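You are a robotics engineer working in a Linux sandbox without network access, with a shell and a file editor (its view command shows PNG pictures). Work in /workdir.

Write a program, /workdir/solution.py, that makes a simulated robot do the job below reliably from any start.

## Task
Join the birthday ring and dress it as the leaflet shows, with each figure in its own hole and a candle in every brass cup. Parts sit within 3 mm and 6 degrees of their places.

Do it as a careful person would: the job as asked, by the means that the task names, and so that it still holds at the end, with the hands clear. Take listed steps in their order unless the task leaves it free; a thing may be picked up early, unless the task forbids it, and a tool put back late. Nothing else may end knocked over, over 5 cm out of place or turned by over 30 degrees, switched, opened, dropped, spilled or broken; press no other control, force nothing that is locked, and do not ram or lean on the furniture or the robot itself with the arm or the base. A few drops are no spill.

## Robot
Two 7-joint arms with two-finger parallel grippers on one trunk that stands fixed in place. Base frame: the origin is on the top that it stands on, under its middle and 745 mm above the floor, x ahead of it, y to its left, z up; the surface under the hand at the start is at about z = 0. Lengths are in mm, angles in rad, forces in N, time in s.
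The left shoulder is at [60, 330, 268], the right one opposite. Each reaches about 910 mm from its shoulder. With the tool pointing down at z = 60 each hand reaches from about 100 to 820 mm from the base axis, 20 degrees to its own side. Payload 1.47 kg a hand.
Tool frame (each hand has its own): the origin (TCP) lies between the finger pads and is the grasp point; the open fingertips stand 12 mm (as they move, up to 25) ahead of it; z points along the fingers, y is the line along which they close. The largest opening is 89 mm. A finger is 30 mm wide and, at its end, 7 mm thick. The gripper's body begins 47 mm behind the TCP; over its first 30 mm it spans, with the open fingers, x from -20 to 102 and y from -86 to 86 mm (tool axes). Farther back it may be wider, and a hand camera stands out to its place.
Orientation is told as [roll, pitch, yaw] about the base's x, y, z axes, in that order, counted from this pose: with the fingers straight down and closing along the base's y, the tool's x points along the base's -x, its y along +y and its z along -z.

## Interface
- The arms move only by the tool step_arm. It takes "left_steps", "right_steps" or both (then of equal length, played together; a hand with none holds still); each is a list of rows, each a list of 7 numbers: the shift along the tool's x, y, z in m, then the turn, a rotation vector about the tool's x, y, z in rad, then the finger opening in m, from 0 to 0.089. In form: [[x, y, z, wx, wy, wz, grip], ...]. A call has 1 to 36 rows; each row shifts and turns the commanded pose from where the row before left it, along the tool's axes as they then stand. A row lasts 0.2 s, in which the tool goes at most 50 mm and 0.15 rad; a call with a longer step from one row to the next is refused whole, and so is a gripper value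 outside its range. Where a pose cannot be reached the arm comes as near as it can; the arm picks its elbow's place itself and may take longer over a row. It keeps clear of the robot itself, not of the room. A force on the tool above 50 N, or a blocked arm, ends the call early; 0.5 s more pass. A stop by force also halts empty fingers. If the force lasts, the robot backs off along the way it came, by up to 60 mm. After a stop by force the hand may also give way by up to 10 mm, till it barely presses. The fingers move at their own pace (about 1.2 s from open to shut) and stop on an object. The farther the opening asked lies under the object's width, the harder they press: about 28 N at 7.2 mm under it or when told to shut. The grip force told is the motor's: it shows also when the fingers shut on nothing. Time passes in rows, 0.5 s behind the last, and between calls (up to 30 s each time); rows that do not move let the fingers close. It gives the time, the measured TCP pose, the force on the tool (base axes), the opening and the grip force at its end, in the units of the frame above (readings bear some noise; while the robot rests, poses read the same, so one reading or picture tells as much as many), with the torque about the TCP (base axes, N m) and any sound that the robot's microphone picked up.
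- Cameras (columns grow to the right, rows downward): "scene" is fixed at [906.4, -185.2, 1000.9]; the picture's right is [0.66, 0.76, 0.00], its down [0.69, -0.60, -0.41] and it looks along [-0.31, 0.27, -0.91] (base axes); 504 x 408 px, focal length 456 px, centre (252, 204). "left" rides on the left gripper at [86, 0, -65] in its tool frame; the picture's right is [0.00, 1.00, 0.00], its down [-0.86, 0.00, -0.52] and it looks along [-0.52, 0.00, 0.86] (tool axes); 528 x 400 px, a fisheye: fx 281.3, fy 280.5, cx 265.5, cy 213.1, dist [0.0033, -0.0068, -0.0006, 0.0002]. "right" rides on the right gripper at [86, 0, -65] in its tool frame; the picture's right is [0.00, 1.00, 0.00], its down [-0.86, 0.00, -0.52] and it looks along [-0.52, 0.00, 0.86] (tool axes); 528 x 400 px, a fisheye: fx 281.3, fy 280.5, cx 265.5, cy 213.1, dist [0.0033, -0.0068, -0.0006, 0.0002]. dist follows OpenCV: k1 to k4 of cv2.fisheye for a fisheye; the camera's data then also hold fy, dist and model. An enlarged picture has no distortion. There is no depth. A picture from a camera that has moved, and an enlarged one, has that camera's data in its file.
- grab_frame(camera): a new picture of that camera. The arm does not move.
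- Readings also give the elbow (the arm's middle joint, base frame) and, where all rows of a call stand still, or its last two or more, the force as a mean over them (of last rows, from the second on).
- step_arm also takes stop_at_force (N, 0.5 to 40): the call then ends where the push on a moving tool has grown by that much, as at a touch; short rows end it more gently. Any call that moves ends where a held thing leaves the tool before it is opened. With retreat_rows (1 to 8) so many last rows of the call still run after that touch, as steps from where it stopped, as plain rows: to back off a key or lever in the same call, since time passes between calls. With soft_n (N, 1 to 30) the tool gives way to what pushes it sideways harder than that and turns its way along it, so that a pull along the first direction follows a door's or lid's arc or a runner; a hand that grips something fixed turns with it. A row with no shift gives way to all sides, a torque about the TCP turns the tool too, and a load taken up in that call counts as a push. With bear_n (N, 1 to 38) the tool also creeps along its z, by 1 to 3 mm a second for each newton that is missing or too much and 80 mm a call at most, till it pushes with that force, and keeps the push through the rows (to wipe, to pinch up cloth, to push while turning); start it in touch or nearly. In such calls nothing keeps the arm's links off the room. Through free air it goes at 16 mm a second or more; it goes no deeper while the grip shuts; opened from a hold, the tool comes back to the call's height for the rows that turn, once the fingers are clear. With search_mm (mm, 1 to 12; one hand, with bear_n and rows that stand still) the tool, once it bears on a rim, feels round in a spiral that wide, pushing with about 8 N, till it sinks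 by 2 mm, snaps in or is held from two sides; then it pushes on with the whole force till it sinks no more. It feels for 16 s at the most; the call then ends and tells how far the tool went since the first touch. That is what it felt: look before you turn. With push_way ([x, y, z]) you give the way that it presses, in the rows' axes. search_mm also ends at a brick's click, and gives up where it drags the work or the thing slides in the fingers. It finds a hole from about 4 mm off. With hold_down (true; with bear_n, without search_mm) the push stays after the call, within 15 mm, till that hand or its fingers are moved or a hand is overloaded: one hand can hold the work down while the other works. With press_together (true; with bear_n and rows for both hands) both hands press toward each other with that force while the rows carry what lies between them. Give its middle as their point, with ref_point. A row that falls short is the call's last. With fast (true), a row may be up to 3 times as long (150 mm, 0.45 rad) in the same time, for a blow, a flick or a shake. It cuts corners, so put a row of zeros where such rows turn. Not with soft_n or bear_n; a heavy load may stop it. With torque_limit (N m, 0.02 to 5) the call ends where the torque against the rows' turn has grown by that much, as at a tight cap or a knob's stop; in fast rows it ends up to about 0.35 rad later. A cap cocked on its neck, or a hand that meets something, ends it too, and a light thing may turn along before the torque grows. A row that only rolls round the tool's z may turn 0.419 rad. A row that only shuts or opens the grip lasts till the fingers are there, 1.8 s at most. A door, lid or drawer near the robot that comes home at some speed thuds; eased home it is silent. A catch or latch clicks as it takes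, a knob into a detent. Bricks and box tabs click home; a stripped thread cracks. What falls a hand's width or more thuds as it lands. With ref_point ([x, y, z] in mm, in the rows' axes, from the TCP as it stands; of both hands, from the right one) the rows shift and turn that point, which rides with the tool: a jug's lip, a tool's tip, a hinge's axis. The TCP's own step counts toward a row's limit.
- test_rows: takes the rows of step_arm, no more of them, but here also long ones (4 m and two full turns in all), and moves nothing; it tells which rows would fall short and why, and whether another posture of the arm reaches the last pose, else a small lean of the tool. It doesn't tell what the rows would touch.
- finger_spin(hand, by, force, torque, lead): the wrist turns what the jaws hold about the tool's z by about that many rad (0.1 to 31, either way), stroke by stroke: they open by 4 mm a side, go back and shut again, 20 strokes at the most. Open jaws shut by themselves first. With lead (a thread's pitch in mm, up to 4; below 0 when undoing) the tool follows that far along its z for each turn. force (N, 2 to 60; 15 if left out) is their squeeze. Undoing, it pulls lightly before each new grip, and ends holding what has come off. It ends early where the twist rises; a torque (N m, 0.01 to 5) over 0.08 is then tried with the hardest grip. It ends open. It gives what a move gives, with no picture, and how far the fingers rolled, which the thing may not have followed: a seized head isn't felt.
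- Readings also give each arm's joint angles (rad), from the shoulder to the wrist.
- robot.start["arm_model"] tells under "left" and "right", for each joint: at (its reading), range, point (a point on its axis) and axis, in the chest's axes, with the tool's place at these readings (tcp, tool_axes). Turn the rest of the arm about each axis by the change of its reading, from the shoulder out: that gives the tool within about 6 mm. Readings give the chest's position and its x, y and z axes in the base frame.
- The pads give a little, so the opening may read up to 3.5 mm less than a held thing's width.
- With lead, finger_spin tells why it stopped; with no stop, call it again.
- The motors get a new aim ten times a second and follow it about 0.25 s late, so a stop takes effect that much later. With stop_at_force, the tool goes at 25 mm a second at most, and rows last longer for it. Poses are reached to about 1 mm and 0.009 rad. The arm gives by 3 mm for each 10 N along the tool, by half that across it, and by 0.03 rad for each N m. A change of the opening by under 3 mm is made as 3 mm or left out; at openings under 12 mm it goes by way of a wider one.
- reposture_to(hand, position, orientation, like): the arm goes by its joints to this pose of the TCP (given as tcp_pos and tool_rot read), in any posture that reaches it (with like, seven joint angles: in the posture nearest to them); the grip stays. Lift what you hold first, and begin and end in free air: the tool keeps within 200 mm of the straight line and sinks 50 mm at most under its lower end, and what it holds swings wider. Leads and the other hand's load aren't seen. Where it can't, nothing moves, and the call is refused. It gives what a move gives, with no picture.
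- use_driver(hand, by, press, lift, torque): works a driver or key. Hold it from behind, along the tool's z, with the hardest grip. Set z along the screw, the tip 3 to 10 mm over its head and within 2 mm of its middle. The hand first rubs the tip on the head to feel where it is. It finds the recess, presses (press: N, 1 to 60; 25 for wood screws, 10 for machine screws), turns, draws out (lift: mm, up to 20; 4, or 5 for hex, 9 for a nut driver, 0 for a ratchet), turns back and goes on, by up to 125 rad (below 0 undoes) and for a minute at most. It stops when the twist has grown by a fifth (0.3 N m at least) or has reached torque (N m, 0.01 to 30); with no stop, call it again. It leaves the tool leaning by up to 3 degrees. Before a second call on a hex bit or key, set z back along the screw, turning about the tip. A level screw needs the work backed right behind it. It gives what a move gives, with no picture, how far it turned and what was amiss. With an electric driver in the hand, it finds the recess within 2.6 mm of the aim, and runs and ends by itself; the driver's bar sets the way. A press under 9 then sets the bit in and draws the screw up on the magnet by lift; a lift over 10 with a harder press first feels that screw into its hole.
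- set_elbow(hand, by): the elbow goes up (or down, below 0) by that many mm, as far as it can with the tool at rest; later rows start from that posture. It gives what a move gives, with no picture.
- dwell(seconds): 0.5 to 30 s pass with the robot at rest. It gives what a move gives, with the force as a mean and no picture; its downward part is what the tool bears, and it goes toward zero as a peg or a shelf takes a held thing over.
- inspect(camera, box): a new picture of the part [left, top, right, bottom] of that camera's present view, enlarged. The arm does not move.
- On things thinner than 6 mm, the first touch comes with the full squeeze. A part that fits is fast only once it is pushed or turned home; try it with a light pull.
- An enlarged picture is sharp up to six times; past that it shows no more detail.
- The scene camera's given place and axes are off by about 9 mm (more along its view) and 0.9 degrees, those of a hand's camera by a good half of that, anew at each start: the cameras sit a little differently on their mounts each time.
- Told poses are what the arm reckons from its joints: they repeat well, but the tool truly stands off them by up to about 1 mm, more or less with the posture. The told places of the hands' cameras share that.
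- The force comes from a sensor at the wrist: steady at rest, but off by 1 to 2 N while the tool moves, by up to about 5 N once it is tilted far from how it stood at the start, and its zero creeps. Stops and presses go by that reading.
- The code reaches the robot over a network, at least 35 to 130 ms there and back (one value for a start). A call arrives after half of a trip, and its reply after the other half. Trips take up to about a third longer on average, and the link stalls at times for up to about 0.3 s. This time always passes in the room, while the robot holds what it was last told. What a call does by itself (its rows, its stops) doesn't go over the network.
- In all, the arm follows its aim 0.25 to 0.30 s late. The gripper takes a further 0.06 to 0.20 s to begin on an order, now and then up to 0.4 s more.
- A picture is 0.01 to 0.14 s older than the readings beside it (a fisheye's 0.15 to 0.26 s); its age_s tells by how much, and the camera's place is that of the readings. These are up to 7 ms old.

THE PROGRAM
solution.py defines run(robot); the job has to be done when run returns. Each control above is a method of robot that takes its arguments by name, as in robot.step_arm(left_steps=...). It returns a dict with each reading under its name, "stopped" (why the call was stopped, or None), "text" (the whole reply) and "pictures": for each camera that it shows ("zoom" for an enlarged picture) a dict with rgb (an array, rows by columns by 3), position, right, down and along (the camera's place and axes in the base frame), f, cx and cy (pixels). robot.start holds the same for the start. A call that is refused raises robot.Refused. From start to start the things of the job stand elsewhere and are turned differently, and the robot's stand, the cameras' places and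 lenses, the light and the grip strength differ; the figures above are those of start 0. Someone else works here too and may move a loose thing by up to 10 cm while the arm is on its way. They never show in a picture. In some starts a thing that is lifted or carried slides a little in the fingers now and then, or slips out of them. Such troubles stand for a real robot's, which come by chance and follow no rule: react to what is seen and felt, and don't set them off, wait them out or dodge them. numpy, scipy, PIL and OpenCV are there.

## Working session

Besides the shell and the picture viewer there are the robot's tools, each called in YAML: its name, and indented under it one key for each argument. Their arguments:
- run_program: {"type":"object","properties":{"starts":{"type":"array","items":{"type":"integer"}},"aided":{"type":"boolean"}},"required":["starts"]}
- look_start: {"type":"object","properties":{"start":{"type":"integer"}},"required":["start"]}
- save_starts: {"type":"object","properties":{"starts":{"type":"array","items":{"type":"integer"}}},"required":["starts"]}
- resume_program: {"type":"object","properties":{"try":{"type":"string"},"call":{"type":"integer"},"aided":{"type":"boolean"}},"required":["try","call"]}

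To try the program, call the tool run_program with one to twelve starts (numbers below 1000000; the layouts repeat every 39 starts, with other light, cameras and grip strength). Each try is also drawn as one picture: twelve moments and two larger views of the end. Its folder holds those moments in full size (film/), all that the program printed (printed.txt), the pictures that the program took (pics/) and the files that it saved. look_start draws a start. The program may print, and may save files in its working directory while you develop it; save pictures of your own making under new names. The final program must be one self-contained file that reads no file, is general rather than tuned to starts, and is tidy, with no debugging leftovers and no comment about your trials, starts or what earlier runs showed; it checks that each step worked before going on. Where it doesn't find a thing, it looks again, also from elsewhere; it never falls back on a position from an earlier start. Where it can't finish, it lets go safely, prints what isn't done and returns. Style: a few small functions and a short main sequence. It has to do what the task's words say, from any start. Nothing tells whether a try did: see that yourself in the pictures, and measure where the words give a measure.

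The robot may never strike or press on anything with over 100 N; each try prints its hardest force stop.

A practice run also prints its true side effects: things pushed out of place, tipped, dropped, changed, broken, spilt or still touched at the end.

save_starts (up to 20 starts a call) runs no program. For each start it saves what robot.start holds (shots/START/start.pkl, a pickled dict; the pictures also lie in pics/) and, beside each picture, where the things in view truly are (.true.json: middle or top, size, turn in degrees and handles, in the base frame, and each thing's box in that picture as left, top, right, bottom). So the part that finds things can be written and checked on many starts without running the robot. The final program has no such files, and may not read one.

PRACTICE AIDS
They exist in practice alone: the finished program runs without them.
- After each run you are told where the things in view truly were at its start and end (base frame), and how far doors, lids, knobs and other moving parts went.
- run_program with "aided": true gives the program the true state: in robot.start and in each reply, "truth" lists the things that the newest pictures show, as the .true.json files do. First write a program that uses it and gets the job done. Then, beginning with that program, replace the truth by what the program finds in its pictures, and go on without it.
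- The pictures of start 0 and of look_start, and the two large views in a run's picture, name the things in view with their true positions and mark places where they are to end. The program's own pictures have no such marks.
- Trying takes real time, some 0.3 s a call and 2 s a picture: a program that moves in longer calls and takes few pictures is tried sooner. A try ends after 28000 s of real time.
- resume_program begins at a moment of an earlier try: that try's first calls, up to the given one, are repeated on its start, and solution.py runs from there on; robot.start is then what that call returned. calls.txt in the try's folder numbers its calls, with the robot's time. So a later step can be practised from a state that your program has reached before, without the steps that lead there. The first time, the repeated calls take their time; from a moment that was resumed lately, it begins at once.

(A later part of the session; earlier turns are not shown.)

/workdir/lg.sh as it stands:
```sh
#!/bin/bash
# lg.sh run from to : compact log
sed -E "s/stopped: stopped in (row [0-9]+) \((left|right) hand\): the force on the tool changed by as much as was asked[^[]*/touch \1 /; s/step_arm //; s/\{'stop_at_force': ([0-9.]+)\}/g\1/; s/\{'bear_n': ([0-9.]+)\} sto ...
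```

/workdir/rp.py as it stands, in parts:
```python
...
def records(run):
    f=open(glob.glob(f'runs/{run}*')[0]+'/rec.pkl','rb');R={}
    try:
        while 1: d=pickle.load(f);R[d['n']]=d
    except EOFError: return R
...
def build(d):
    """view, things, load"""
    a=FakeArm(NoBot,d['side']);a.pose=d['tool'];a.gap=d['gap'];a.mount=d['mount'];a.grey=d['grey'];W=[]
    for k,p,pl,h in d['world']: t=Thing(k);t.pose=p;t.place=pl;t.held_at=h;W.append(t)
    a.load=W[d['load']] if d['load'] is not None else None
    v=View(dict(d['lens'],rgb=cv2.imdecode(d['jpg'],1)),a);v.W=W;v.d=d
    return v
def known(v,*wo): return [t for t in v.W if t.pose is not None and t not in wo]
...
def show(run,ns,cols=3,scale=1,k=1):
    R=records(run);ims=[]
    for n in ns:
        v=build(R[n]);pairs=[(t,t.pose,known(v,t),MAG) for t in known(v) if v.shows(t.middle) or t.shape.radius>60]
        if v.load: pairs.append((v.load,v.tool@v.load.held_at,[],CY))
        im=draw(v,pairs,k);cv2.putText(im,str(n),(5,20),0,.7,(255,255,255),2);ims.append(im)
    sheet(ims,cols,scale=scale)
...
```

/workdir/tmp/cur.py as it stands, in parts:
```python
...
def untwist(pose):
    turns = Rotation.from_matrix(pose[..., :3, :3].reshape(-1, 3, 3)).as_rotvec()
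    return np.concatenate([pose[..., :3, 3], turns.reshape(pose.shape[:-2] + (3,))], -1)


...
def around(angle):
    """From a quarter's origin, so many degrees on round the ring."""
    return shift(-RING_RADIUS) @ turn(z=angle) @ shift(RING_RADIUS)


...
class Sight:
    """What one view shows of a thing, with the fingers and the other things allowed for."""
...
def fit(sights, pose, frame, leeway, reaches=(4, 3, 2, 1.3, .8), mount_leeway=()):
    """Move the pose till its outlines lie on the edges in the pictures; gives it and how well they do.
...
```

View /workdir/tmp/a.png

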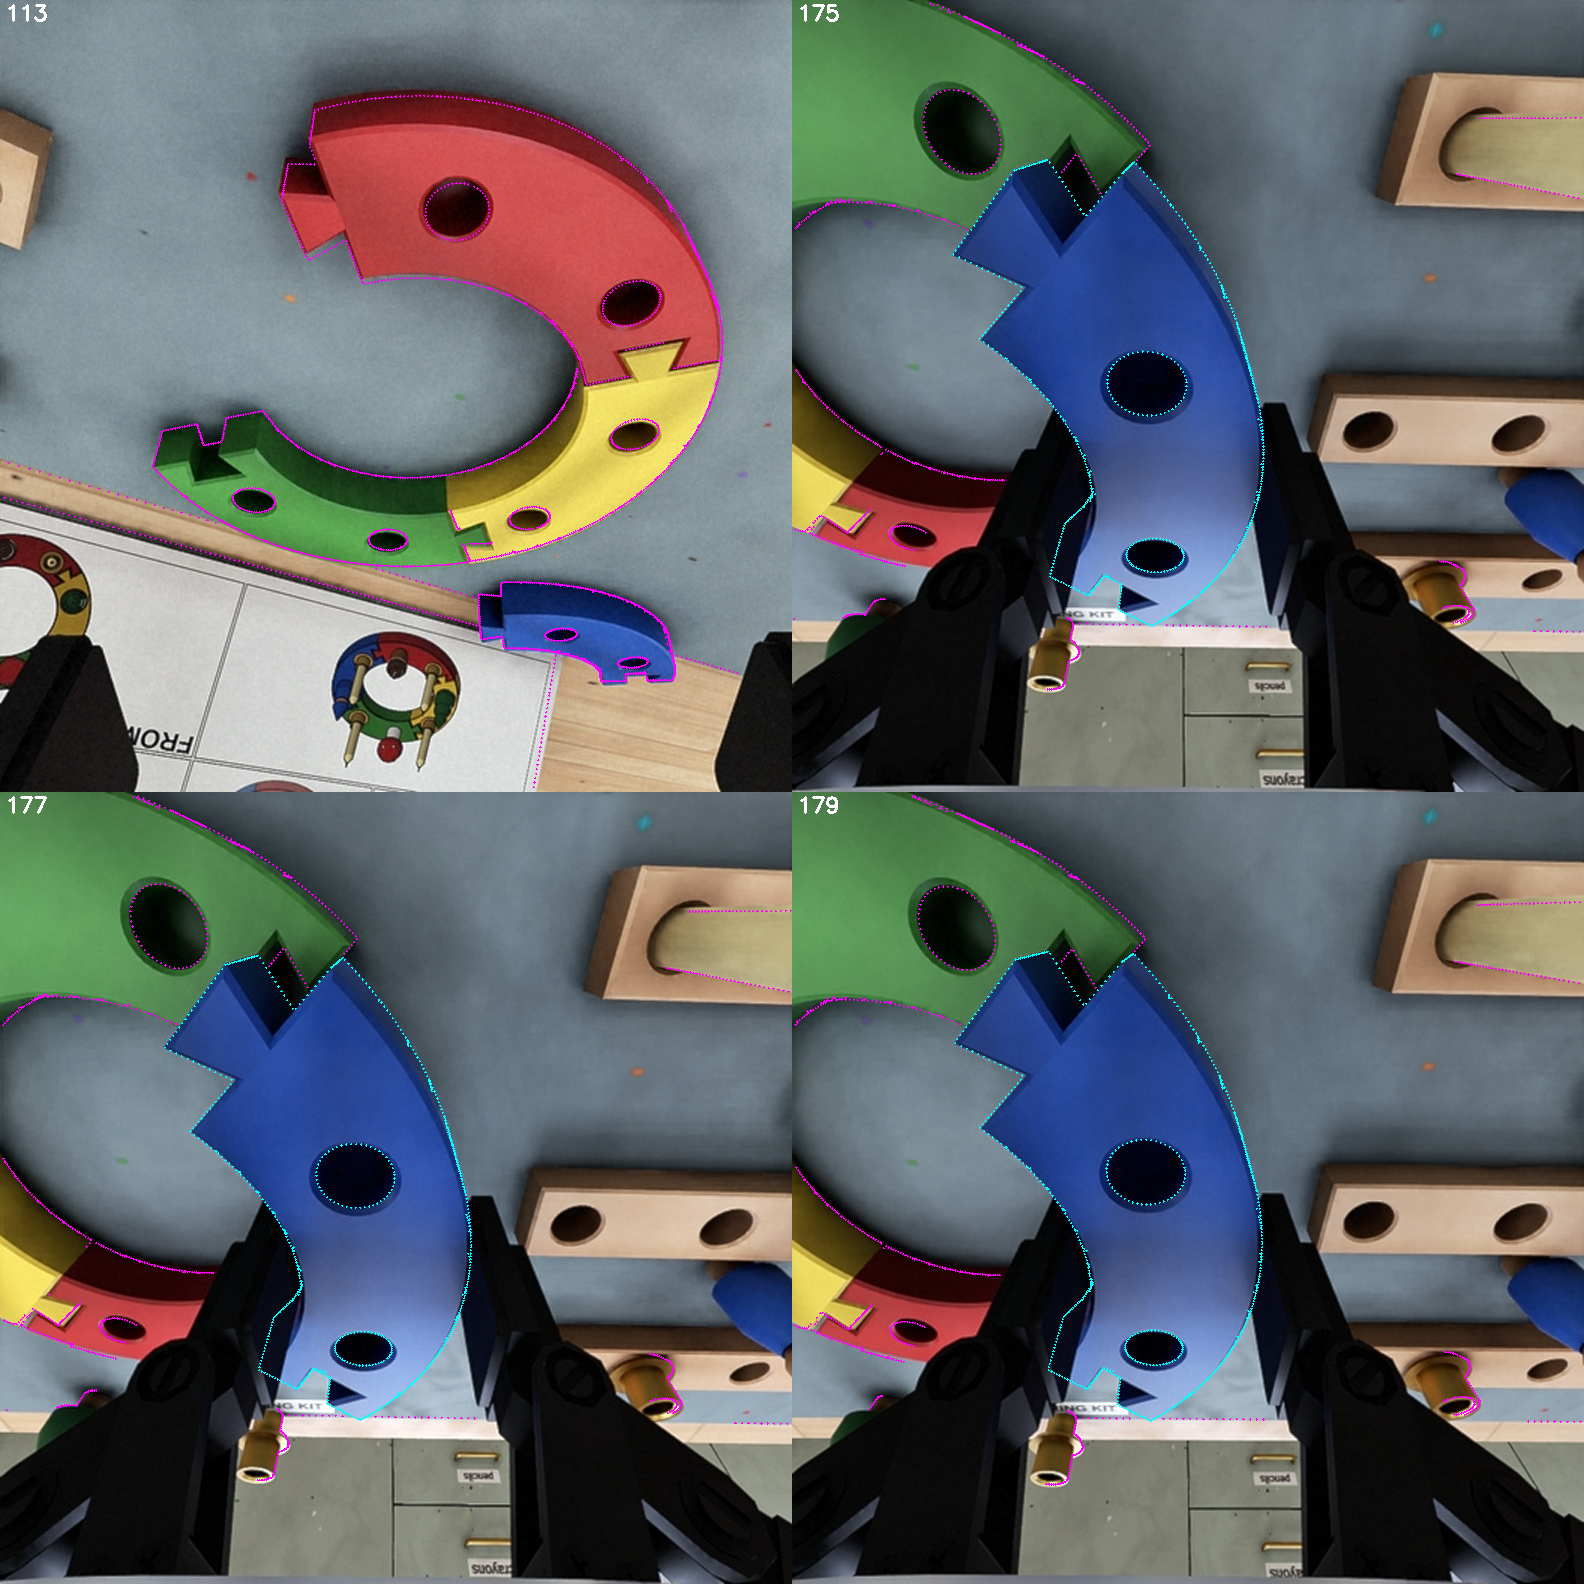

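```bash
cd /workdir && export OMP_NUM_THREADS=1; cat > e16.py <<'E'
from rp import *
for run in ('016_start5','016_start8'):
    R=records(run)
    ns=[n for n,d in R.items() if 'check_ring' in d['why'] and d['radius']==125]
    for i in range(0,min(len(ns),27),3):
        V=[build(R[n]) for n in ns[i:i+3]];W=V[0].W;Q=[t for t in W[2:6] if t.place];P=[];out=f'{run[-6:]} v{ns[i]} {V[0].arm.side[0]}'
        for q in Q:
            S=[Sight(v,q,known(V[0],q)) for v in V]
            p,s=fit(S,q.pose,q.pose,[3,3,3,1e-5,1e-5,.05],(8,5,3,2,1.3,.8,.8));P.append(p);out+=f' z{p[2,3]:.1f}/{s:.2f}'
        for a,b in zip(P,P[1:]+(P[:1] if len(P)==4 else [])):
            d=untwist(inv(a@around(45))@b@around(-45));out+=f' | r{d[0]:.2f} t{d[1]:.2f} a{np.degrees(d[5]):.2f}'
        if len(P)==3:
            a,b=P[2]@around(45),P[0]@around(-45);d=untwist(inv(a@around(90))@b);out+=f' || chord {norm((a-b)[:2,3])-79*2**.5:.2f} a{np.degrees(d[5]):.2f}'
        print(out)
E
python3 e16.py; ./lg.sh 016_start8 | grep -v "survey\|find\|put_away" | head -90
```

```text
start5 v102 l z9.3/0.85 z9.6/0.80 | r0.19 t0.06 a-0.23
start5 v111 l z9.2/0.83 z9.5/0.75 z9.3/0.86 | r-0.30 t0.20 a-0.26 | r-0.11 t1.31 a-0.57 || chord 2.82 a0.83
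start5 v404 r z9.1/0.84 z9.2/0.82 z9.3/0.82 z8.8/0.79 | r-0.37 t0.27 a0.04 | r0.43 t0.49 a0.28 | r-0.25 t-0.06 a-0.19 | r0.46 t0.05 a-0.13
start5 v413 r z9.1/0.83 z9.1/0.83 z9.4/0.78 z8.9/0.79 | r-0.28 t0.17 a0.08 | r0.37 t0.42 a0.07 | r-0.24 t-0.06 a-0.40 | r-0.05 t0.71 a0.25
start5 v422 r z9.0/0.82 z9.1/0.81 z9.5/0.71 z9.0/0.77 | r0.26 t1.24 a0.14 | r0.18 t0.48 a0.16 | r0.11 t0.24 a-0.73 | r-0.02 t0.70 a0.43
start5 v431 r z9.3/0.83 z9.5/0.83 z9.5/0.84 z9.2/0.78 | r0.13 t1.33 a0.30 | r0.17 t0.07 a-0.04 | r0.22 t0.36 a-0.50 | r0.04 t0.57 a0.25
start5 v440 r z8.9/0.83 z9.2/0.83 z9.2/0.82 z8.8/0.77 | r-0.09 t1.23 a0.57 | r0.28 t0.02 a-0.50 | r-0.51 t-0.13 a-0.32 | r0.40 t0.63 a0.25
start5 v451 r z8.9/0.83 z9.2/0.80 z9.1/0.82 z9.0/0.74 | r0.19 t1.68 a1.03 | r0.14 t0.84 a-0.73 | r-0.51 t0.02 a-0.03 | r0.32 t0.77 a-0.27
start5 v460 r z9.4/0.75 z9.3/0.78 z9.2/0.82 z8.8/0.80 | r0.30 t1.05 a0.60 | r0.24 t0.34 a-0.49 | r0.14 t0.28 a-0.24 | r-0.16 t1.05 a0.14
start8 v37 r z9.1/0.83 z9.4/0.74 | r-0.18 t0.31 a-0.94
start8 v46 r z9.1/0.81 z9.3/0.79 z9.1/0.83 | r-0.17 t0.65 a-1.19 | r0.27 t0.79 a-0.10 || chord 3.85 a1.29
start8 v57 r z9.1/0.82 z8.9/0.81 z9.1/0.83 z8.6/0.79 | r0.19 t0.42 a0.69 | r0.24 t0.03 a-0.63 | r0.19 t0.19 a0.07 | r-0.39 t0.71 a-0.13
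start8 v66 r z9.4/0.78 z9.2/0.83 z9.1/0.83 z8.9/0.82 | r0.39 t0.60 a0.61 | r0.24 t0.00 a-0.31 | r0.18 t-0.09 a-0.25 | r-0.27 t0.16 a-0.04
start8 v75 r z9.2/0.80 z9.4/0.77 z8.8/0.77 z9.2/0.82 | r0.09 t0.82 a0.57 | r-0.61 t0.41 a-0.19 | r0.06 t-0.51 a-0.09 | r-0.19 t0.24 a-0.29
start8 v84 r z9.4/0.75 z9.3/0.82 z9.3/0.85 z9.1/0.85 | r0.01 t1.09 a0.88 | r-0.28 t0.43 a-0.04 | r0.22 t-0.05 a-0.07 | r-0.45 t-0.37 a-0.77
start8 v108 r z9.1/0.52 z9.3/0.51 z9.1/0.54 z8.9/0.70 | r0.18 t0.80 a-0.23 | r-0.29 t0.19 a-0.03 | r0.10 t0.13 a-0.37 | r0.18 t1.03 a0.63
start8 v132 r z9.3/0.73 z9.1/0.77 z9.2/0.82 z9.0/0.81 | r0.25 t0.66 a-0.24 | r-0.11 t0.84 a0.80 | r0.19 t-0.09 a-0.78 | r-0.10 t-0.05 a0.21
start8 v265 r z9.4/0.68 z9.3/0.80 z9.3/0.84 z8.9/0.85 | r0.26 t0.68 a-0.51 | r0.18 t0.62 a0.38 | r-0.16 t0.59 a-0.44 | r0.38 t0.45 a0.56
 88 c37 v10 calibrated [466.6,-99.7,9.0] t0 h179.9 [err [0.3,0.1,0] T0] [[1.4,-2.6,-8.1,-0.6,-0.1,0.1],[-5.6,0.8,-4.9,-0.2,-0.4,0.2]]
 151 c62 v22 == advance yellow green
 213 c73 v25 locate yellow [563.5,-356.6,9.2] t0 h-4.1 q=0.80 [err [0.9,0.1,0.2] T0]
 230 c82 v28 locate cup [565.6,-17.7,8.9] t0 h155.2 q=0.74 [err [0.6,0.3,0.2] T0]
 230 c82 v28 move_aside
 230 c82 v28 plan cup 60 right cost 1.2 lean 0 phi 0 hold at [0,0,20.0] 0s
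 242 c89 v29 took cup [0.2,0,0,0,0,0] q=0.73 gap 20.4
 242 c89 v29 set_down
 245 c92 v30 load [-0.2,0.1,-1.1,-0.1,-1.0,0] q=0.60 gap 20.4 [err [0.3,-0.9,0.8] T0]
 249 c94 v30 g3 touch row 10 [648.5,-226.1,50.6] [-1.0,-0.4,0.3] 20.4 
 251 c96 v30 == advance yellow green
 271 c106 v33 locate yellow [563.3,-356.7,9.1] t0 h-4.3 q=0.77 [err [0.7,0.1,0.1] T0]
 271 c106 v33 plan yellow 1 right cost 1.4 lean 0 phi 0 hold at [0,0,16.0] 0s
 284 c113 v34 took yellow [0.2,0,0,0,0,0.1] q=0.74 gap 44.9
 289 c116 v35 load [0.9,0.1,0,-0.1,-0.3,-0.4] q=0.83 gap 44.9 [err [0.7,0.3,0.3] T0]
 290 c118 v36 ring 1 [0.9,0.9,0,0,0,0.4] q=0.87
 291 c119 v36 lined up [545.4,-177.1,36.9] lean 0 [0.4,0.4,-0.1,2.1,0.1,0.7,0.3]
 294 c120 v36 g5 touch row 12 [546.3,-177.5,36.5] [-0.6,-0.3,0] 44.9 
 296 c121 v36 bear8 [546.8,-177.3,36.5] [-4.2,-0.3,9.0] 44.9 
 312 c132 v39 ring 3 [0.3,0.2,0,0,0,0.5] q=0.76
 312 c132 v39 sits True yellow [0,-0.1,0.4] t0 q=0.75 [err [0.8,0.5,0] T0]
 312 c132 v39 == advance red yellow
 332 c141 v42 locate red [708.4,-359.8,9.1] t0 h-30.5 q=0.92 [err [0.1,-0.3,0.1] T0]
 332 c141 v42 plan red 1 right cost 1.2 lean 0 phi 0 hold at [0,0,16.0] 0s
 343 c148 v43 took red [0.1,0,0,0,0,0] q=0.91 gap 44.9
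 347 c151 v44 load [0.1,0.9,0.2,0,-0.5,0.9] q=0.83 gap 44.9 [err [0.7,0.2,-0.3] T1]
 348 c153 v45 ring 1 [0.1,0.1,0,0,0,-0.2] q=0.91
 349 c154 v45 lined up [624.6,-99.2,37.1] lean 1 [0,0.7,0.4,1.6,-0.3,0.9,-1.0]
 352 c155 v45 g5 touch row 12 [624.4,-98.9,37.5] [-1.2,-0.3,0.4] 44.9 
 353 c156 v45 bear8 [625.5,-98.5,37.5] [-3.8,-2.2,9.1] 44.9 
 373 c167 v48 ring 3 [0.7,-0.5,0,0,0,-0.1] q=0.75
 373 c167 v48 sits True red [0,0,0.1] t0 q=0.91 [err [0.3,0,0] T0]
 373 c167 v48 == advance blue red
 392 c176 v51 locate blue [462.6,-420.5,8.9] t0 h-5.6 q=0.88 [err [1.0,0.5,-0.1] T0]
 392 c176 v51 plan blue 1 right cost 1.6 lean 0 phi 0 hold at [0,0,16.0] 0s
 403 c183 v52 took blue [0.2,-0.1,0,0,0,0] q=0.89 gap 44.9
 409 c186 v53 load [-1.1,0.6,-0.7,0.1,-0.3,0.8] q=0.72 gap 44.9 [err [0.6,-0.1,0.3] T0]
 410 c188 v54 ring 1 [0,0.3,0,0,0,-0.1] q=0.87
 411 c189 v54 lined up [546.1,-21.7,36.2] lean 0 [0.5,0.5,0.1,1.8,-0.1,0.8,-2.5]
 413 c190 v54 g5 touch row 8 [545.9,-21.9,53.7] [-0.5,-0.2,-1.0] 44.9 
 414 c191 v54 bear8 [546.1,-21.9,43.0] [-1.0,0,-1.1] 44.9 
 418 c195 v55 load [0.3,0.4,-0.1,0,-0.1,-0.1] q=0.73 gap 44.9 [err [0.9,0,0.2] T1]
 419 c197 v56 ring 1 [0.9,-0.6,0,0,0,-0.3] q=0.77
 420 c198 v56 lined up [547.6,-22.7,36.1] lean 0 [0.5,0.6,0.1,1.8,-0.1,0.8,-2.5]
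 424 c200 v56 bear8 [547.6,-22.3,36.5] [-3.3,-1.9,6.8] 44.9 
 442 c211 v59 ring 3 [-1.0,0,0,0,0,0.1] q=0.70
 442 c211 v59 sits True blue [-0.1,0,-0.5] t0 q=0.87 [err [0.4,0,0] T0]
 442 c211 v59 == advance cup green
 460 c220 v62 locate cup [649.1,-225.4,8.7] t0 h-79.6 q=0.69 [err [0.1,0.6,0] T0]
 460 c220 v62 plan cup 24 right cost 1.1 lean 0 phi 0 hold at [0,0,20.0] 0s
 470 c227 v63 took cup [0.1,-0.1,0,0,0,0] q=0.68 gap 19.9
 474 c230 v64 load [0.1,0.4,-1.6,0.1,-0.7,0] q=0.54 gap 19.9 [err [0,0.5,0.2] T1]
 474 c232 v65 ring 1 [0.2,0.1,0,0,0,0] q=0.84
 476 c233 v65 lined up [475.5,-70.2,57.3] lean 1 [0.3,0.3,0.3,2.1,-0.1,0.8,-2.6]
 479 c234 v65 g5 touch row 12 [474.4,-69.8,57.9] [-1.1,-0.6,0.1] 19.9 
 480 c235 v65 bear8 [475.6,-68.9,57.9] [-3.8,-1.4,9.1] 19.9 
 498 c246 v68 ring 3 [-0.2,0.1,0,0,0,-0.1] q=0.87
 498 c246 v68 sits True cup [0.8,0.5,0] t2 q=0.62 [err [0.3,0.1,0.3] T0]
 498 c246 v68 == advance cup yellow
 529 c258 v71 locate cup [693.4,94.5,8.8] t0 h-108.5 q=0.66 [err [-0.6,-0.5,0.1] T0]
 529 c258 v71 plan cup 24 left cost 1.5 lean 0 phi 0 hold at [0,0,20.0] 0s
 540 c265 v72 took cup [0,-0.1,0,0,0,0] q=0.73 gap 19.9
 544 c268 v73 load [0.9,0.6,-0.1,-0.1,-0.6,0] q=0.59 gap 19.9 [err [-0.2,-0.7,0.2] T1]
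 545 c270 v74 ring 1 [-0.9,-1.2,0,0,0,0] q=0.86
 547 c271 v74 lined up [515.8,-174.0,58.8] lean 1 [0.8,0.9,0.2,1.1,-0.1,1.1,1.3]
 551 c273 v74 bear8 [516.5,-173.9,58.9] [-1.7,2.2,7.4] 19.2 
 576 c285 v77 ring 3 [1.2,1.0,0,0,0,0] q=0.87
 576 c285 v77 sits True cup [-0.3,0.3,-0.5] t0 q=0.67 [err [0.1,-0.1,0.3] T0]
 576 c285 v77 == advance cup red
 598 c295 v80 locate cup [525.5,173.3,9.4] t0 h-72.5 q=0.74 [err [-0.5,-0.7,0.7] T0]
 598 c295 v80 plan cup 24 right cost 1.7 lean 0 phi 0 hold at [0,0,20.0] 0s
 619 c304 v81 took cup [0.9,0.8,0,0,0,0] q=0.66 gap 20.4
 623 c307 v82 load [0.7,-0.7,0.2,0,-0.5,0] q=0.59 gap 20.4 [err [0.6,0.3,0.5] T0]
 624 c309 v83 ring 1 [0,0.2,0,0,0,0] q=0.87
 625 c310 v83 lined up [620.4,-129.8,59.1] lean 1 [0.4,0.6,0,1.7,0,0.9,0.7]
 629 c312 v83 bear8 [621.3,-129.6,59.0] [-2.8,-1.5,8.3] 20.4 
 658 c324 v86 ring 3 [0.2,-0.3,0,0,0,0] q=0.87
 658 c324 v86 sits False cup [-0.8,0.4,-2.0] t7 q=0.64 [err [0.3,-0.2,0.3] T0]
 674 c333 v89 sits False cup [-0.8,0.6,-2.2] t7 q=0.67 [err [0.3,-0.2,0.3] T0]
 674 c333 v89 !! SETBACK in check_ring a cup does not sit in its place q=0.67
 765 c362 v101 == advance cup yellow
 798 c372 v104 locate cup [621.2,-128.9,17.0] t1 h-38.6 q=0.67 [err [0.4,0.8,0.2] T0]
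 798 c372 v104 plan cup 24 right cost 1.7 lean 1 phi 0 hold at [0,0,20.0] 0s
 809 c379 v105 took cup [0.1,0,0,0,0,0] q=0.67 gap 20.4
 812 c382 v106 load [0.3,-0.5,-0.6,0.1,1.1,0] q=0.62 gap 20.4 [err [0.6,-0.6,0.7] T2]
 813 c384 v107 ring 1 [0.2,-0.2,0,0,0,0.2] q=0.79
 814 c385 v107 lined up [475.1,-131.2,58.4] lean 1 [0.3,0.2,0.1,2.3,0,0.7,1.4]
 817 c386 v107 g5 touch row 12 [475.0,-130.7,58.8] [0,-0.2,0] 20.4 
 818 c387 v107 bear8 [475.5,-130.5,58.6] [-3.6,-1.9,9.6] 20.4 
 840 c398 v110 ring 3 [-0.2,0.4,0,0,0,0.1] q=0.79
```

```bash
cd /workdir && ./lg.sh 016_start8 | grep -v "survey\|put_away\|plan \|lined\|took" | sed -n 75,135p; echo; ./lg.sh 016_start5 | grep -v "survey\|put_away" | awk '$1>3400' | grep -A400 "advance toad" | grep -v "ring \|lined" | head -60
```

```text
 1022 c461 v131 ring 1 [0.4,0.9,0,0,0,-0.3] q=0.91
 1027 c464 v131 bear8 [565.1,-175.7,37.6] [-2.8,-2.0,7.0] 44.4 
 1054 c476 v134 ring 3 [0.3,-0.2,0,0,0,0.2] q=0.80
 1054 c476 v134 sits True yellow [0,0,0.1] t0 q=0.79 [err [0.9,0.7,0] T0]
 1054 c476 v134 sits False cup [-1.0,0.3,-2.3] t7 q=0.64 [err [0.5,0.2,0.3] T0]
 1072 c485 v137 sits False cup [2.9,-5.0,4.0] t39 q=0.02 [err [104.2,43.4,0.3] T0]
 1097 c495 v140 sits False cup [-2.3,3.8,3.8] t29 q=0.01 [err [104.2,43.4,0.3] T0]
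 1097 c495 v140 !! SETBACK in check_ring a cup does not sit in its place q=0.01
 1178 c524 v152 find cup [518.2,-172.4,16.5] t0 h141.5 [err [0.2,0.6,-0.3] T0]
 1178 c524 v152 == advance cup red
 1216 c534 v155 locate cup [518.5,-172.8,16.6] t0 h140.5 q=0.63 [err [0.5,0.2,-0.2] T0]
 1232 c544 v157 load [0.8,-0.4,-0.5,0,-0.5,0] q=0.60 gap 20.4 [err [1.0,0.4,0.3] T0]
 1233 c546 v158 ring 1 [0,0.3,0,0,0,-0.8] q=0.81
 1237 c548 v158 g5 touch row 10 [626.5,-92.8,70.6] [-0.8,-0.3,-0.1] 20.4 
 1238 c549 v158 bear8 [627.0,-92.5,70.5] [-2.0,-1.0,7.9] 19.9 
 1240 c550 v158 fell short right [0.6,-0.18,-6.33,0,0.01,0] [0.29,0.64,0.14,1.58,-0.1,0.93,0.9]
 1242 c553 v159 load [0.5,-0.2,-0.5,-0.1,-0.6,0] q=0.62 gap 19.9 [err [1.0,0.3,0.2] T0]
 1243 c555 v160 ring 1 [0.1,0.2,0,0,0,0.1] q=0.80
 1247 c557 v160 g5 touch row 9 [625.2,-91.8,70.5] [-0.1,-0.3,-0.6] 19.9 
 1248 c558 v160 bear8 [626.5,-91.5,70.4] [-2.8,-1.8,9.2] 19.9 
 1249 c559 v160 fell short right [0.58,-1.25,-7.55,0,0.01,0] [0.29,0.63,0.13,1.6,-0.1,0.91,0.89]
 1252 c562 v161 load [0.3,0,-0.5,-0.1,-1.1,0] q=0.63 gap 19.9 [err [1.1,-0.1,1.3] T0]
 1253 c564 v162 ring 1 [0,-0.1,0,0,0,-0.1] q=0.82
 1256 c566 v162 g5 touch row 9 [625.9,-92.8,70.4] [0.1,-0.4,-0.2] 19.9 
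 1257 c567 v162 bear8 [626.9,-92.4,70.5] [-1.5,-1.4,7.8] 19.9 
 1258 c568 v162 fell short right [1.07,-1.41,-7.54,0,0.01,0] [0.31,0.62,0.12,1.61,-0.12,0.89,0.92]
 1261 c571 v163 load [0.2,-0.1,-0.3,-0.1,-1.1,-0.1] q=0.63 gap 19.9 [err [1.1,0.2,1.0] T0]
 1262 c573 v164 ring 1 [0,0.1,0,0,0,0] q=0.82
 1266 c575 v164 g5 touch row 10 [625.3,-92.9,70.3] [-0.4,-0.1,-0.5] 19.9 
 1267 c576 v164 bear8 [626.2,-92.5,70.4] [-3.2,-1.8,9.1] 19.9 
 1268 c577 v164 fell short right [1.11,-1.11,-6.76,0,0,0] [0.32,0.61,0.1,1.64,-0.13,0.86,0.94]
 1268 c577 v164 !! SETBACK in insert the cup does not go into its place q=0.82
 1274 c579 v164 g3 touch row 13 [657.2,-241.0,50.3] [0,-0.3,-0.5] 19.9 
 1366 c610 v176 find cup [658.1,-241.8,8.4] t0 h-60.4 [err [0.1,0.2,-0.3] T0]
 1366 c610 v176 == advance cup red
 1413 c622 v179 locate cup [658.2,-241.8,8.6] t0 h58.4 q=0.67 [err [0.2,0.2,-0.1] T0]
 1427 c632 v181 !! SETBACK in see_load the cup has shifted in the fingers q=0.48
 1432 c634 v181 g3 touch row 13 [670.3,-218.8,49.6] [0.3,-0.2,-0.4] 20.4 
 1519 c665 v193 find cup [670.7,-218.8,8.2] t0 h-72.5 [err [0.7,0.2,-0.6] T0]
 1519 c665 v193 == advance cup red
 1566 c676 v196 locate cup [670.8,-218.3,8.6] t0 h74.6 q=0.65 [err [0.8,0.7,-0.1] T0]
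 1579 c686 v198 !! SETBACK in see_load the cup has shifted in the fingers q=0.48
 1584 c688 v198 g3 touch row 13 [618.9,-256.8,51.3] [-0.5,-0.3,0] 20.4 
 1663 c718 v210 find cup [618.8,-256.4,8.0] t0 h86.3 [err [0.8,0.6,-0.7] T0]
 1663 c718 v210 == advance cup red
 1706 c730 v213 locate cup [618.9,-256.6,9.0] t0 h-64.0 q=0.73 [err [0.9,0.4,0.2] T0]
 1719 c740 v215 load [1.0,0.5,0.3,-0.1,-0.5,0] q=0.56 gap 19.2 [err [0,0.2,0.3] T0]
 1720 c742 v216 ring 1 [-0.1,0.8,0,0,0,0.1] q=0.77
 1724 c744 v216 g5 touch row 10 [610.3,-151.9,71.8] [-0.3,-0.2,0.2] 19.2 
 1725 c745 v216 bear8 [610.7,-151.9,71.7] [-2.6,-0.3,7.8] 19.2 
 1729 c749 v217 load [0,0.2,-0.4,0,-0.2,0] q=0.56 gap 19.2 [err [0,0.2,0.4] T1]
 1730 c751 v218 ring 1 [0.7,0,0,0,0,0.1] q=0.76
 1733 c753 v218 g5 touch row 9 [610.4,-151.5,71.8] [0.1,-0.1,0] 19.2 
 1734 c754 v218 bear8 [610.8,-151.4,71.7] [-2.9,-0.6,8.1] 19.2 
 1738 c758 v219 load [0.1,0,0,0,0,0] q=0.58 gap 19.2 [err [-0.7,0.4,1.5] T1]
 1739 c760 v220 ring 1 [0.2,-0.3,0,0,0,-0.1] q=0.78
 1742 c762 v220 g5 touch row 9 [611.1,-152.5,71.9] [0.1,0.1,0.3] 19.2 
 1743 c763 v220 bear8 [611.9,-151.9,71.6] [-1.9,-0.8,7.9] 19.2 
 1747 c767 v221 load [0.2,0,-0.1,0,0,0] q=0.56 gap 19.2 [err [-0.2,0.2,1.5] T1]
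 1748 c769 v222 ring 1 [-0.2,0.1,0,0,0,0] q=0.78
 1752 c771 v222 g5 touch row 9 [609.7,-151.4,71.8] [0.1,0.2,0.7] 19.2 

 3543 c1536 v442 == advance toadstool green
 3573 c1547 v445 locate toadstool [628.6,397.5,1.0] t5 h160.7 q=0.72 [err [0.3,-1.5,0.9] T0]
 3573 c1547 v445 plan toadstool 24 left cost 0.7 lean 5 phi 0 hold at [0,0,12.0] 0s
 3584 c1554 v446 took toadstool [-0.4,0,0,0,0,0] q=0.68 gap 37.6
 3590 c1557 v447 load [0.8,-0.3,0.4,0.1,3.4,0] q=0.75 gap 37.6 [err [0.5,-0.1,1.1] T4]
 3593 c1562 v449 load [0.5,-0.1,-0.4,-0.3,-0.4,0] q=0.73 gap 37.6 [err [1.3,0.4,1.8] T1]
 3598 c1566 v450 g5 touch row 11 [458.9,-47.7,73.7] [0.4,2.0,-0.8] 37.6 
 3600 c1567 v450 bear8 [460.2,-47.7,73.3] [-1.3,4.8,9.0] 37.6 
 3629 c1580 v453 sits True toadstool [-0.1,-0.8,0.3] t0 q=0.77 [err [0.8,0,0] T0]
 3629 c1580 v453 == advance fir yellow
 3653 c1590 v456 locate fir [711.9,-84.9,7.6] t0 h149.0 q=0.88 [err [0.9,-0.9,-1.4] T0]
 3653 c1590 v456 plan fir 24 right cost 0.7 lean 0 phi 0 hold at [0,0,13.0] 0s
 3666 c1597 v457 took fir [-0.3,0.1,0,0,0,0] q=0.84 gap 27.6
 3669 c1600 v458 load [0.4,-0.3,0,-0.2,0.8,0] q=0.63 gap 27.6 [err [-0.3,-0.8,-0.4] T0]
 3674 c1604 v459 g5 touch row 11 [567.8,-77.4,75.9] [-0.7,-0.7,0.8] 27.6 
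 3676 c1605 v459 bear8 [567.8,-77.3,66.7] [-0.6,-0.3,0.8] 27.6 
 3694 c1616 v462 sits True fir [0.3,-0.2,-1.1] t0 q=0.87 [err [1.0,-1.1,0] T0]
 3694 c1616 v462 == advance acorn red
 3726 c1627 v465 locate acorn [514.8,385.5,-0.7] t0 h-137.1 q=0.74 [err [-0.2,-0.5,-1.2] T0]
 3726 c1627 v465 plan acorn 24 left cost 0.7 lean 0 phi 0 hold at [0,0,12.0] 0s
 3738 c1634 v466 took acorn [-0.2,-0.1,0,0,0,0] q=0.72 gap 30.4
 3742 c1637 v467 load [0.2,-0.3,-0.2,0.1,-0.1,0] q=0.69 gap 30.4 [err [0,0.2,0.8] T0]
 3747 c1641 v468 g5 touch row 10 [597.8,29.1,80.1] [0.6,2.2,-0.8] 30.4 
 3748 c1642 v468 bear8 [598.5,29.2,79.3] [-1.8,4.5,7.7] 30.4 
 3752 c1646 v469 load [0.4,-0.3,-0.1,-0.1,-0.3,-0.1] q=0.73 gap 30.4 [err [0.1,0.2,0.4] T0]
 3757 c1650 v470 g5 touch row 10 [597.0,28.5,79.9] [0.2,2.7,-1.0] 30.4 
 3758 c1651 v470 bear8 [597.9,28.5,79.3] [-2.6,5.5,8.9] 30.4 
 3759 c1652 v470 fell short left [1.35,0.31,-6.45,-0.01,0,0] [0.2,0.67,0.4,1.55,-0.31,0.99,1.22]
 3762 c1655 v471 load [0.5,-0.1,-0.4,-0.2,-1.0,0] q=0.75 gap 30.4 [err [0.3,1.2,1.1] T0]
 3767 c1659 v472 g5 touch row 10 [595.8,27.3,80.2] [0.3,2.1,-0.9] 30.4 
 3768 c1660 v472 bear8 [596.7,27.0,75.7] [1.6,1.6,-0.7] 30.4 
 3772 c1664 v473 load [0.4,0,-0.1,-0.1,-0.2,0] q=0.75 gap 30.4 [err [1.0,0.8,0.9] T2]
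 3777 c1668 v474 g5 touch row 10 [596.0,26.3,79.6] [0.8,2.2,-0.4] 30.4 
 3778 c1669 v474 bear8 [594.4,26.3,72.2] [0.5,2.8,-1.7] 30.4 
 3779 c1670 v474 !! SETBACK in insert the acorn does not go into its place q=0.84
 3786 c1672 v474 g3 touch row 13 [483.8,-192.3,62.0] [0.2,1.8,-0.7] 30.4 
 3880 c1703 v486 find acorn [485.9,-193.5,7.7] t0 h112.7 [err [-0.1,-0.5,-1.8] T0]
 3880 c1703 v486 == advance acorn red
 3922 c1714 v489 locate acorn [486.2,-193.4,8.1] t0 h-120.5 q=0.79 [err [0.2,-0.4,-1.4] T0]
 3922 c1714 v489 plan acorn 24 left cost 0.8 lean 0 phi 0 hold at [0,0,12.0] 0s
 3945 c1722 v490 took acorn [-0.2,0,0,0,0,0] q=0.72 gap 30.4
 3950 c1725 v491 load [1.1,-0.1,1.7,-0.1,-6.7,0] q=0.63 gap 30.4 [err [1.0,0.1,-3.3] T0]
 3954 c1730 v493 load [0.9,0.1,1.4,-0.1,-3.6,-0.1] q=0.68 gap 30.4 [err [2.0,-0.9,-5.0] T7]
 3957 c1735 v495 load [0.1,0,0.1,-0.1,-0.4,0] q=0.66 gap 30.0 [err [2.8,-0.3,-4.2] T10]
 3962 c1739 v496 g5 touch row 11 [590.6,28.0,76.8] [0.1,2.2,-1.1] 30.0 
 3963 c1740 v496 bear8 [592.1,27.6,76.9] [-2.2,4.2,8.7] 30.0 
 3965 c1741 v496 fell short left [2.27,-0.27,-6.62,-0.01,0.01,0] [0.25,0.53,0.32,1.79,-0.33,0.7,0.48]
 3968 c1744 v497 load [0.1,0,0.1,0,-2.0,0] q=0.68 gap 30.0 [err [2.4,-0.8,-5.1] T9]
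 3973 c1748 v498 g5 touch row 12 [591.3,27.8,76.6] [-0.2,1.9,-1.3] 30.0 
 3974 c1749 v498 bear8 [592.8,27.2,76.6] [-3.7,3.8,8.8] 30.0 
 3975 c1750 v498 fell short left [2.84,0.51,-6.87,0,0,0] [0.26,0.5,0.3,1.84,-0.34,0.62,0.49]
 3978 c1753 v499 load [-0.4,-0.1,-0.4,0.1,-1.6,0.1] q=0.69 gap 30.0 [err [2.1,-1.2,-4.5] T8]
 3983 c1757 v500 g5 touch row 12 [592.3,27.6,76.9] [-0.2,1.9,-1.2] 30.0 
 3984 c1758 v500 bear8 [593.3,26.9,76.8] [-2.9,4.5,8.2] 30.0 
 3986 c1759 v500 fell short left [2.83,0.02,-5.79,0,0,0] [0.26,0.49,0.29,1.87,-0.36,0.58,0.51]
 3988 c1762 v501 load [-0.3,-0.1,0,0,-1.2,0] q=0.68 gap 30.0 [err [2.6,-0.9,-5.0] T8]
 3993 c1766 v502 g5 touch row 11 [592.2,27.3,76.0] [0,2.0,-1.4] 30.0 
 3994 c1767 v502 bear8 [593.6,26.6,75.9] [-3.4,4.4,9.0] 30.0 
 3996 c1768 v502 fell short left [3.7,0.92,-5.85,0,0,0.01] [0.27,0.48,0.28,1.89,-0.36,0.55,0.52]
 3996 c1768 v502 !! SETBACK in insert the acorn does not go into its place q=0.76
```

```bash
cd /workdir && export OMP_NUM_THREADS=1; python3 - <<'E'
from rp import *
R=records('016_start5');print([(n,d['world'][d['load']][0]) for n,d in R.items() if d['load'] and 'see_load' in d['why'] and 400<n<470])
show('016_start5',[409,449,458,467,468,491,495,497,496],cols=3)
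E
```

```text
[(402, 'blue'), (411, 'cup'), (420, 'cup'), (429, 'cup'), (438, 'cup'), (447, 'toadstool'), (449, 'toadstool'), (458, 'fir'), (467, 'acorn'), (469, 'acorn')]
```

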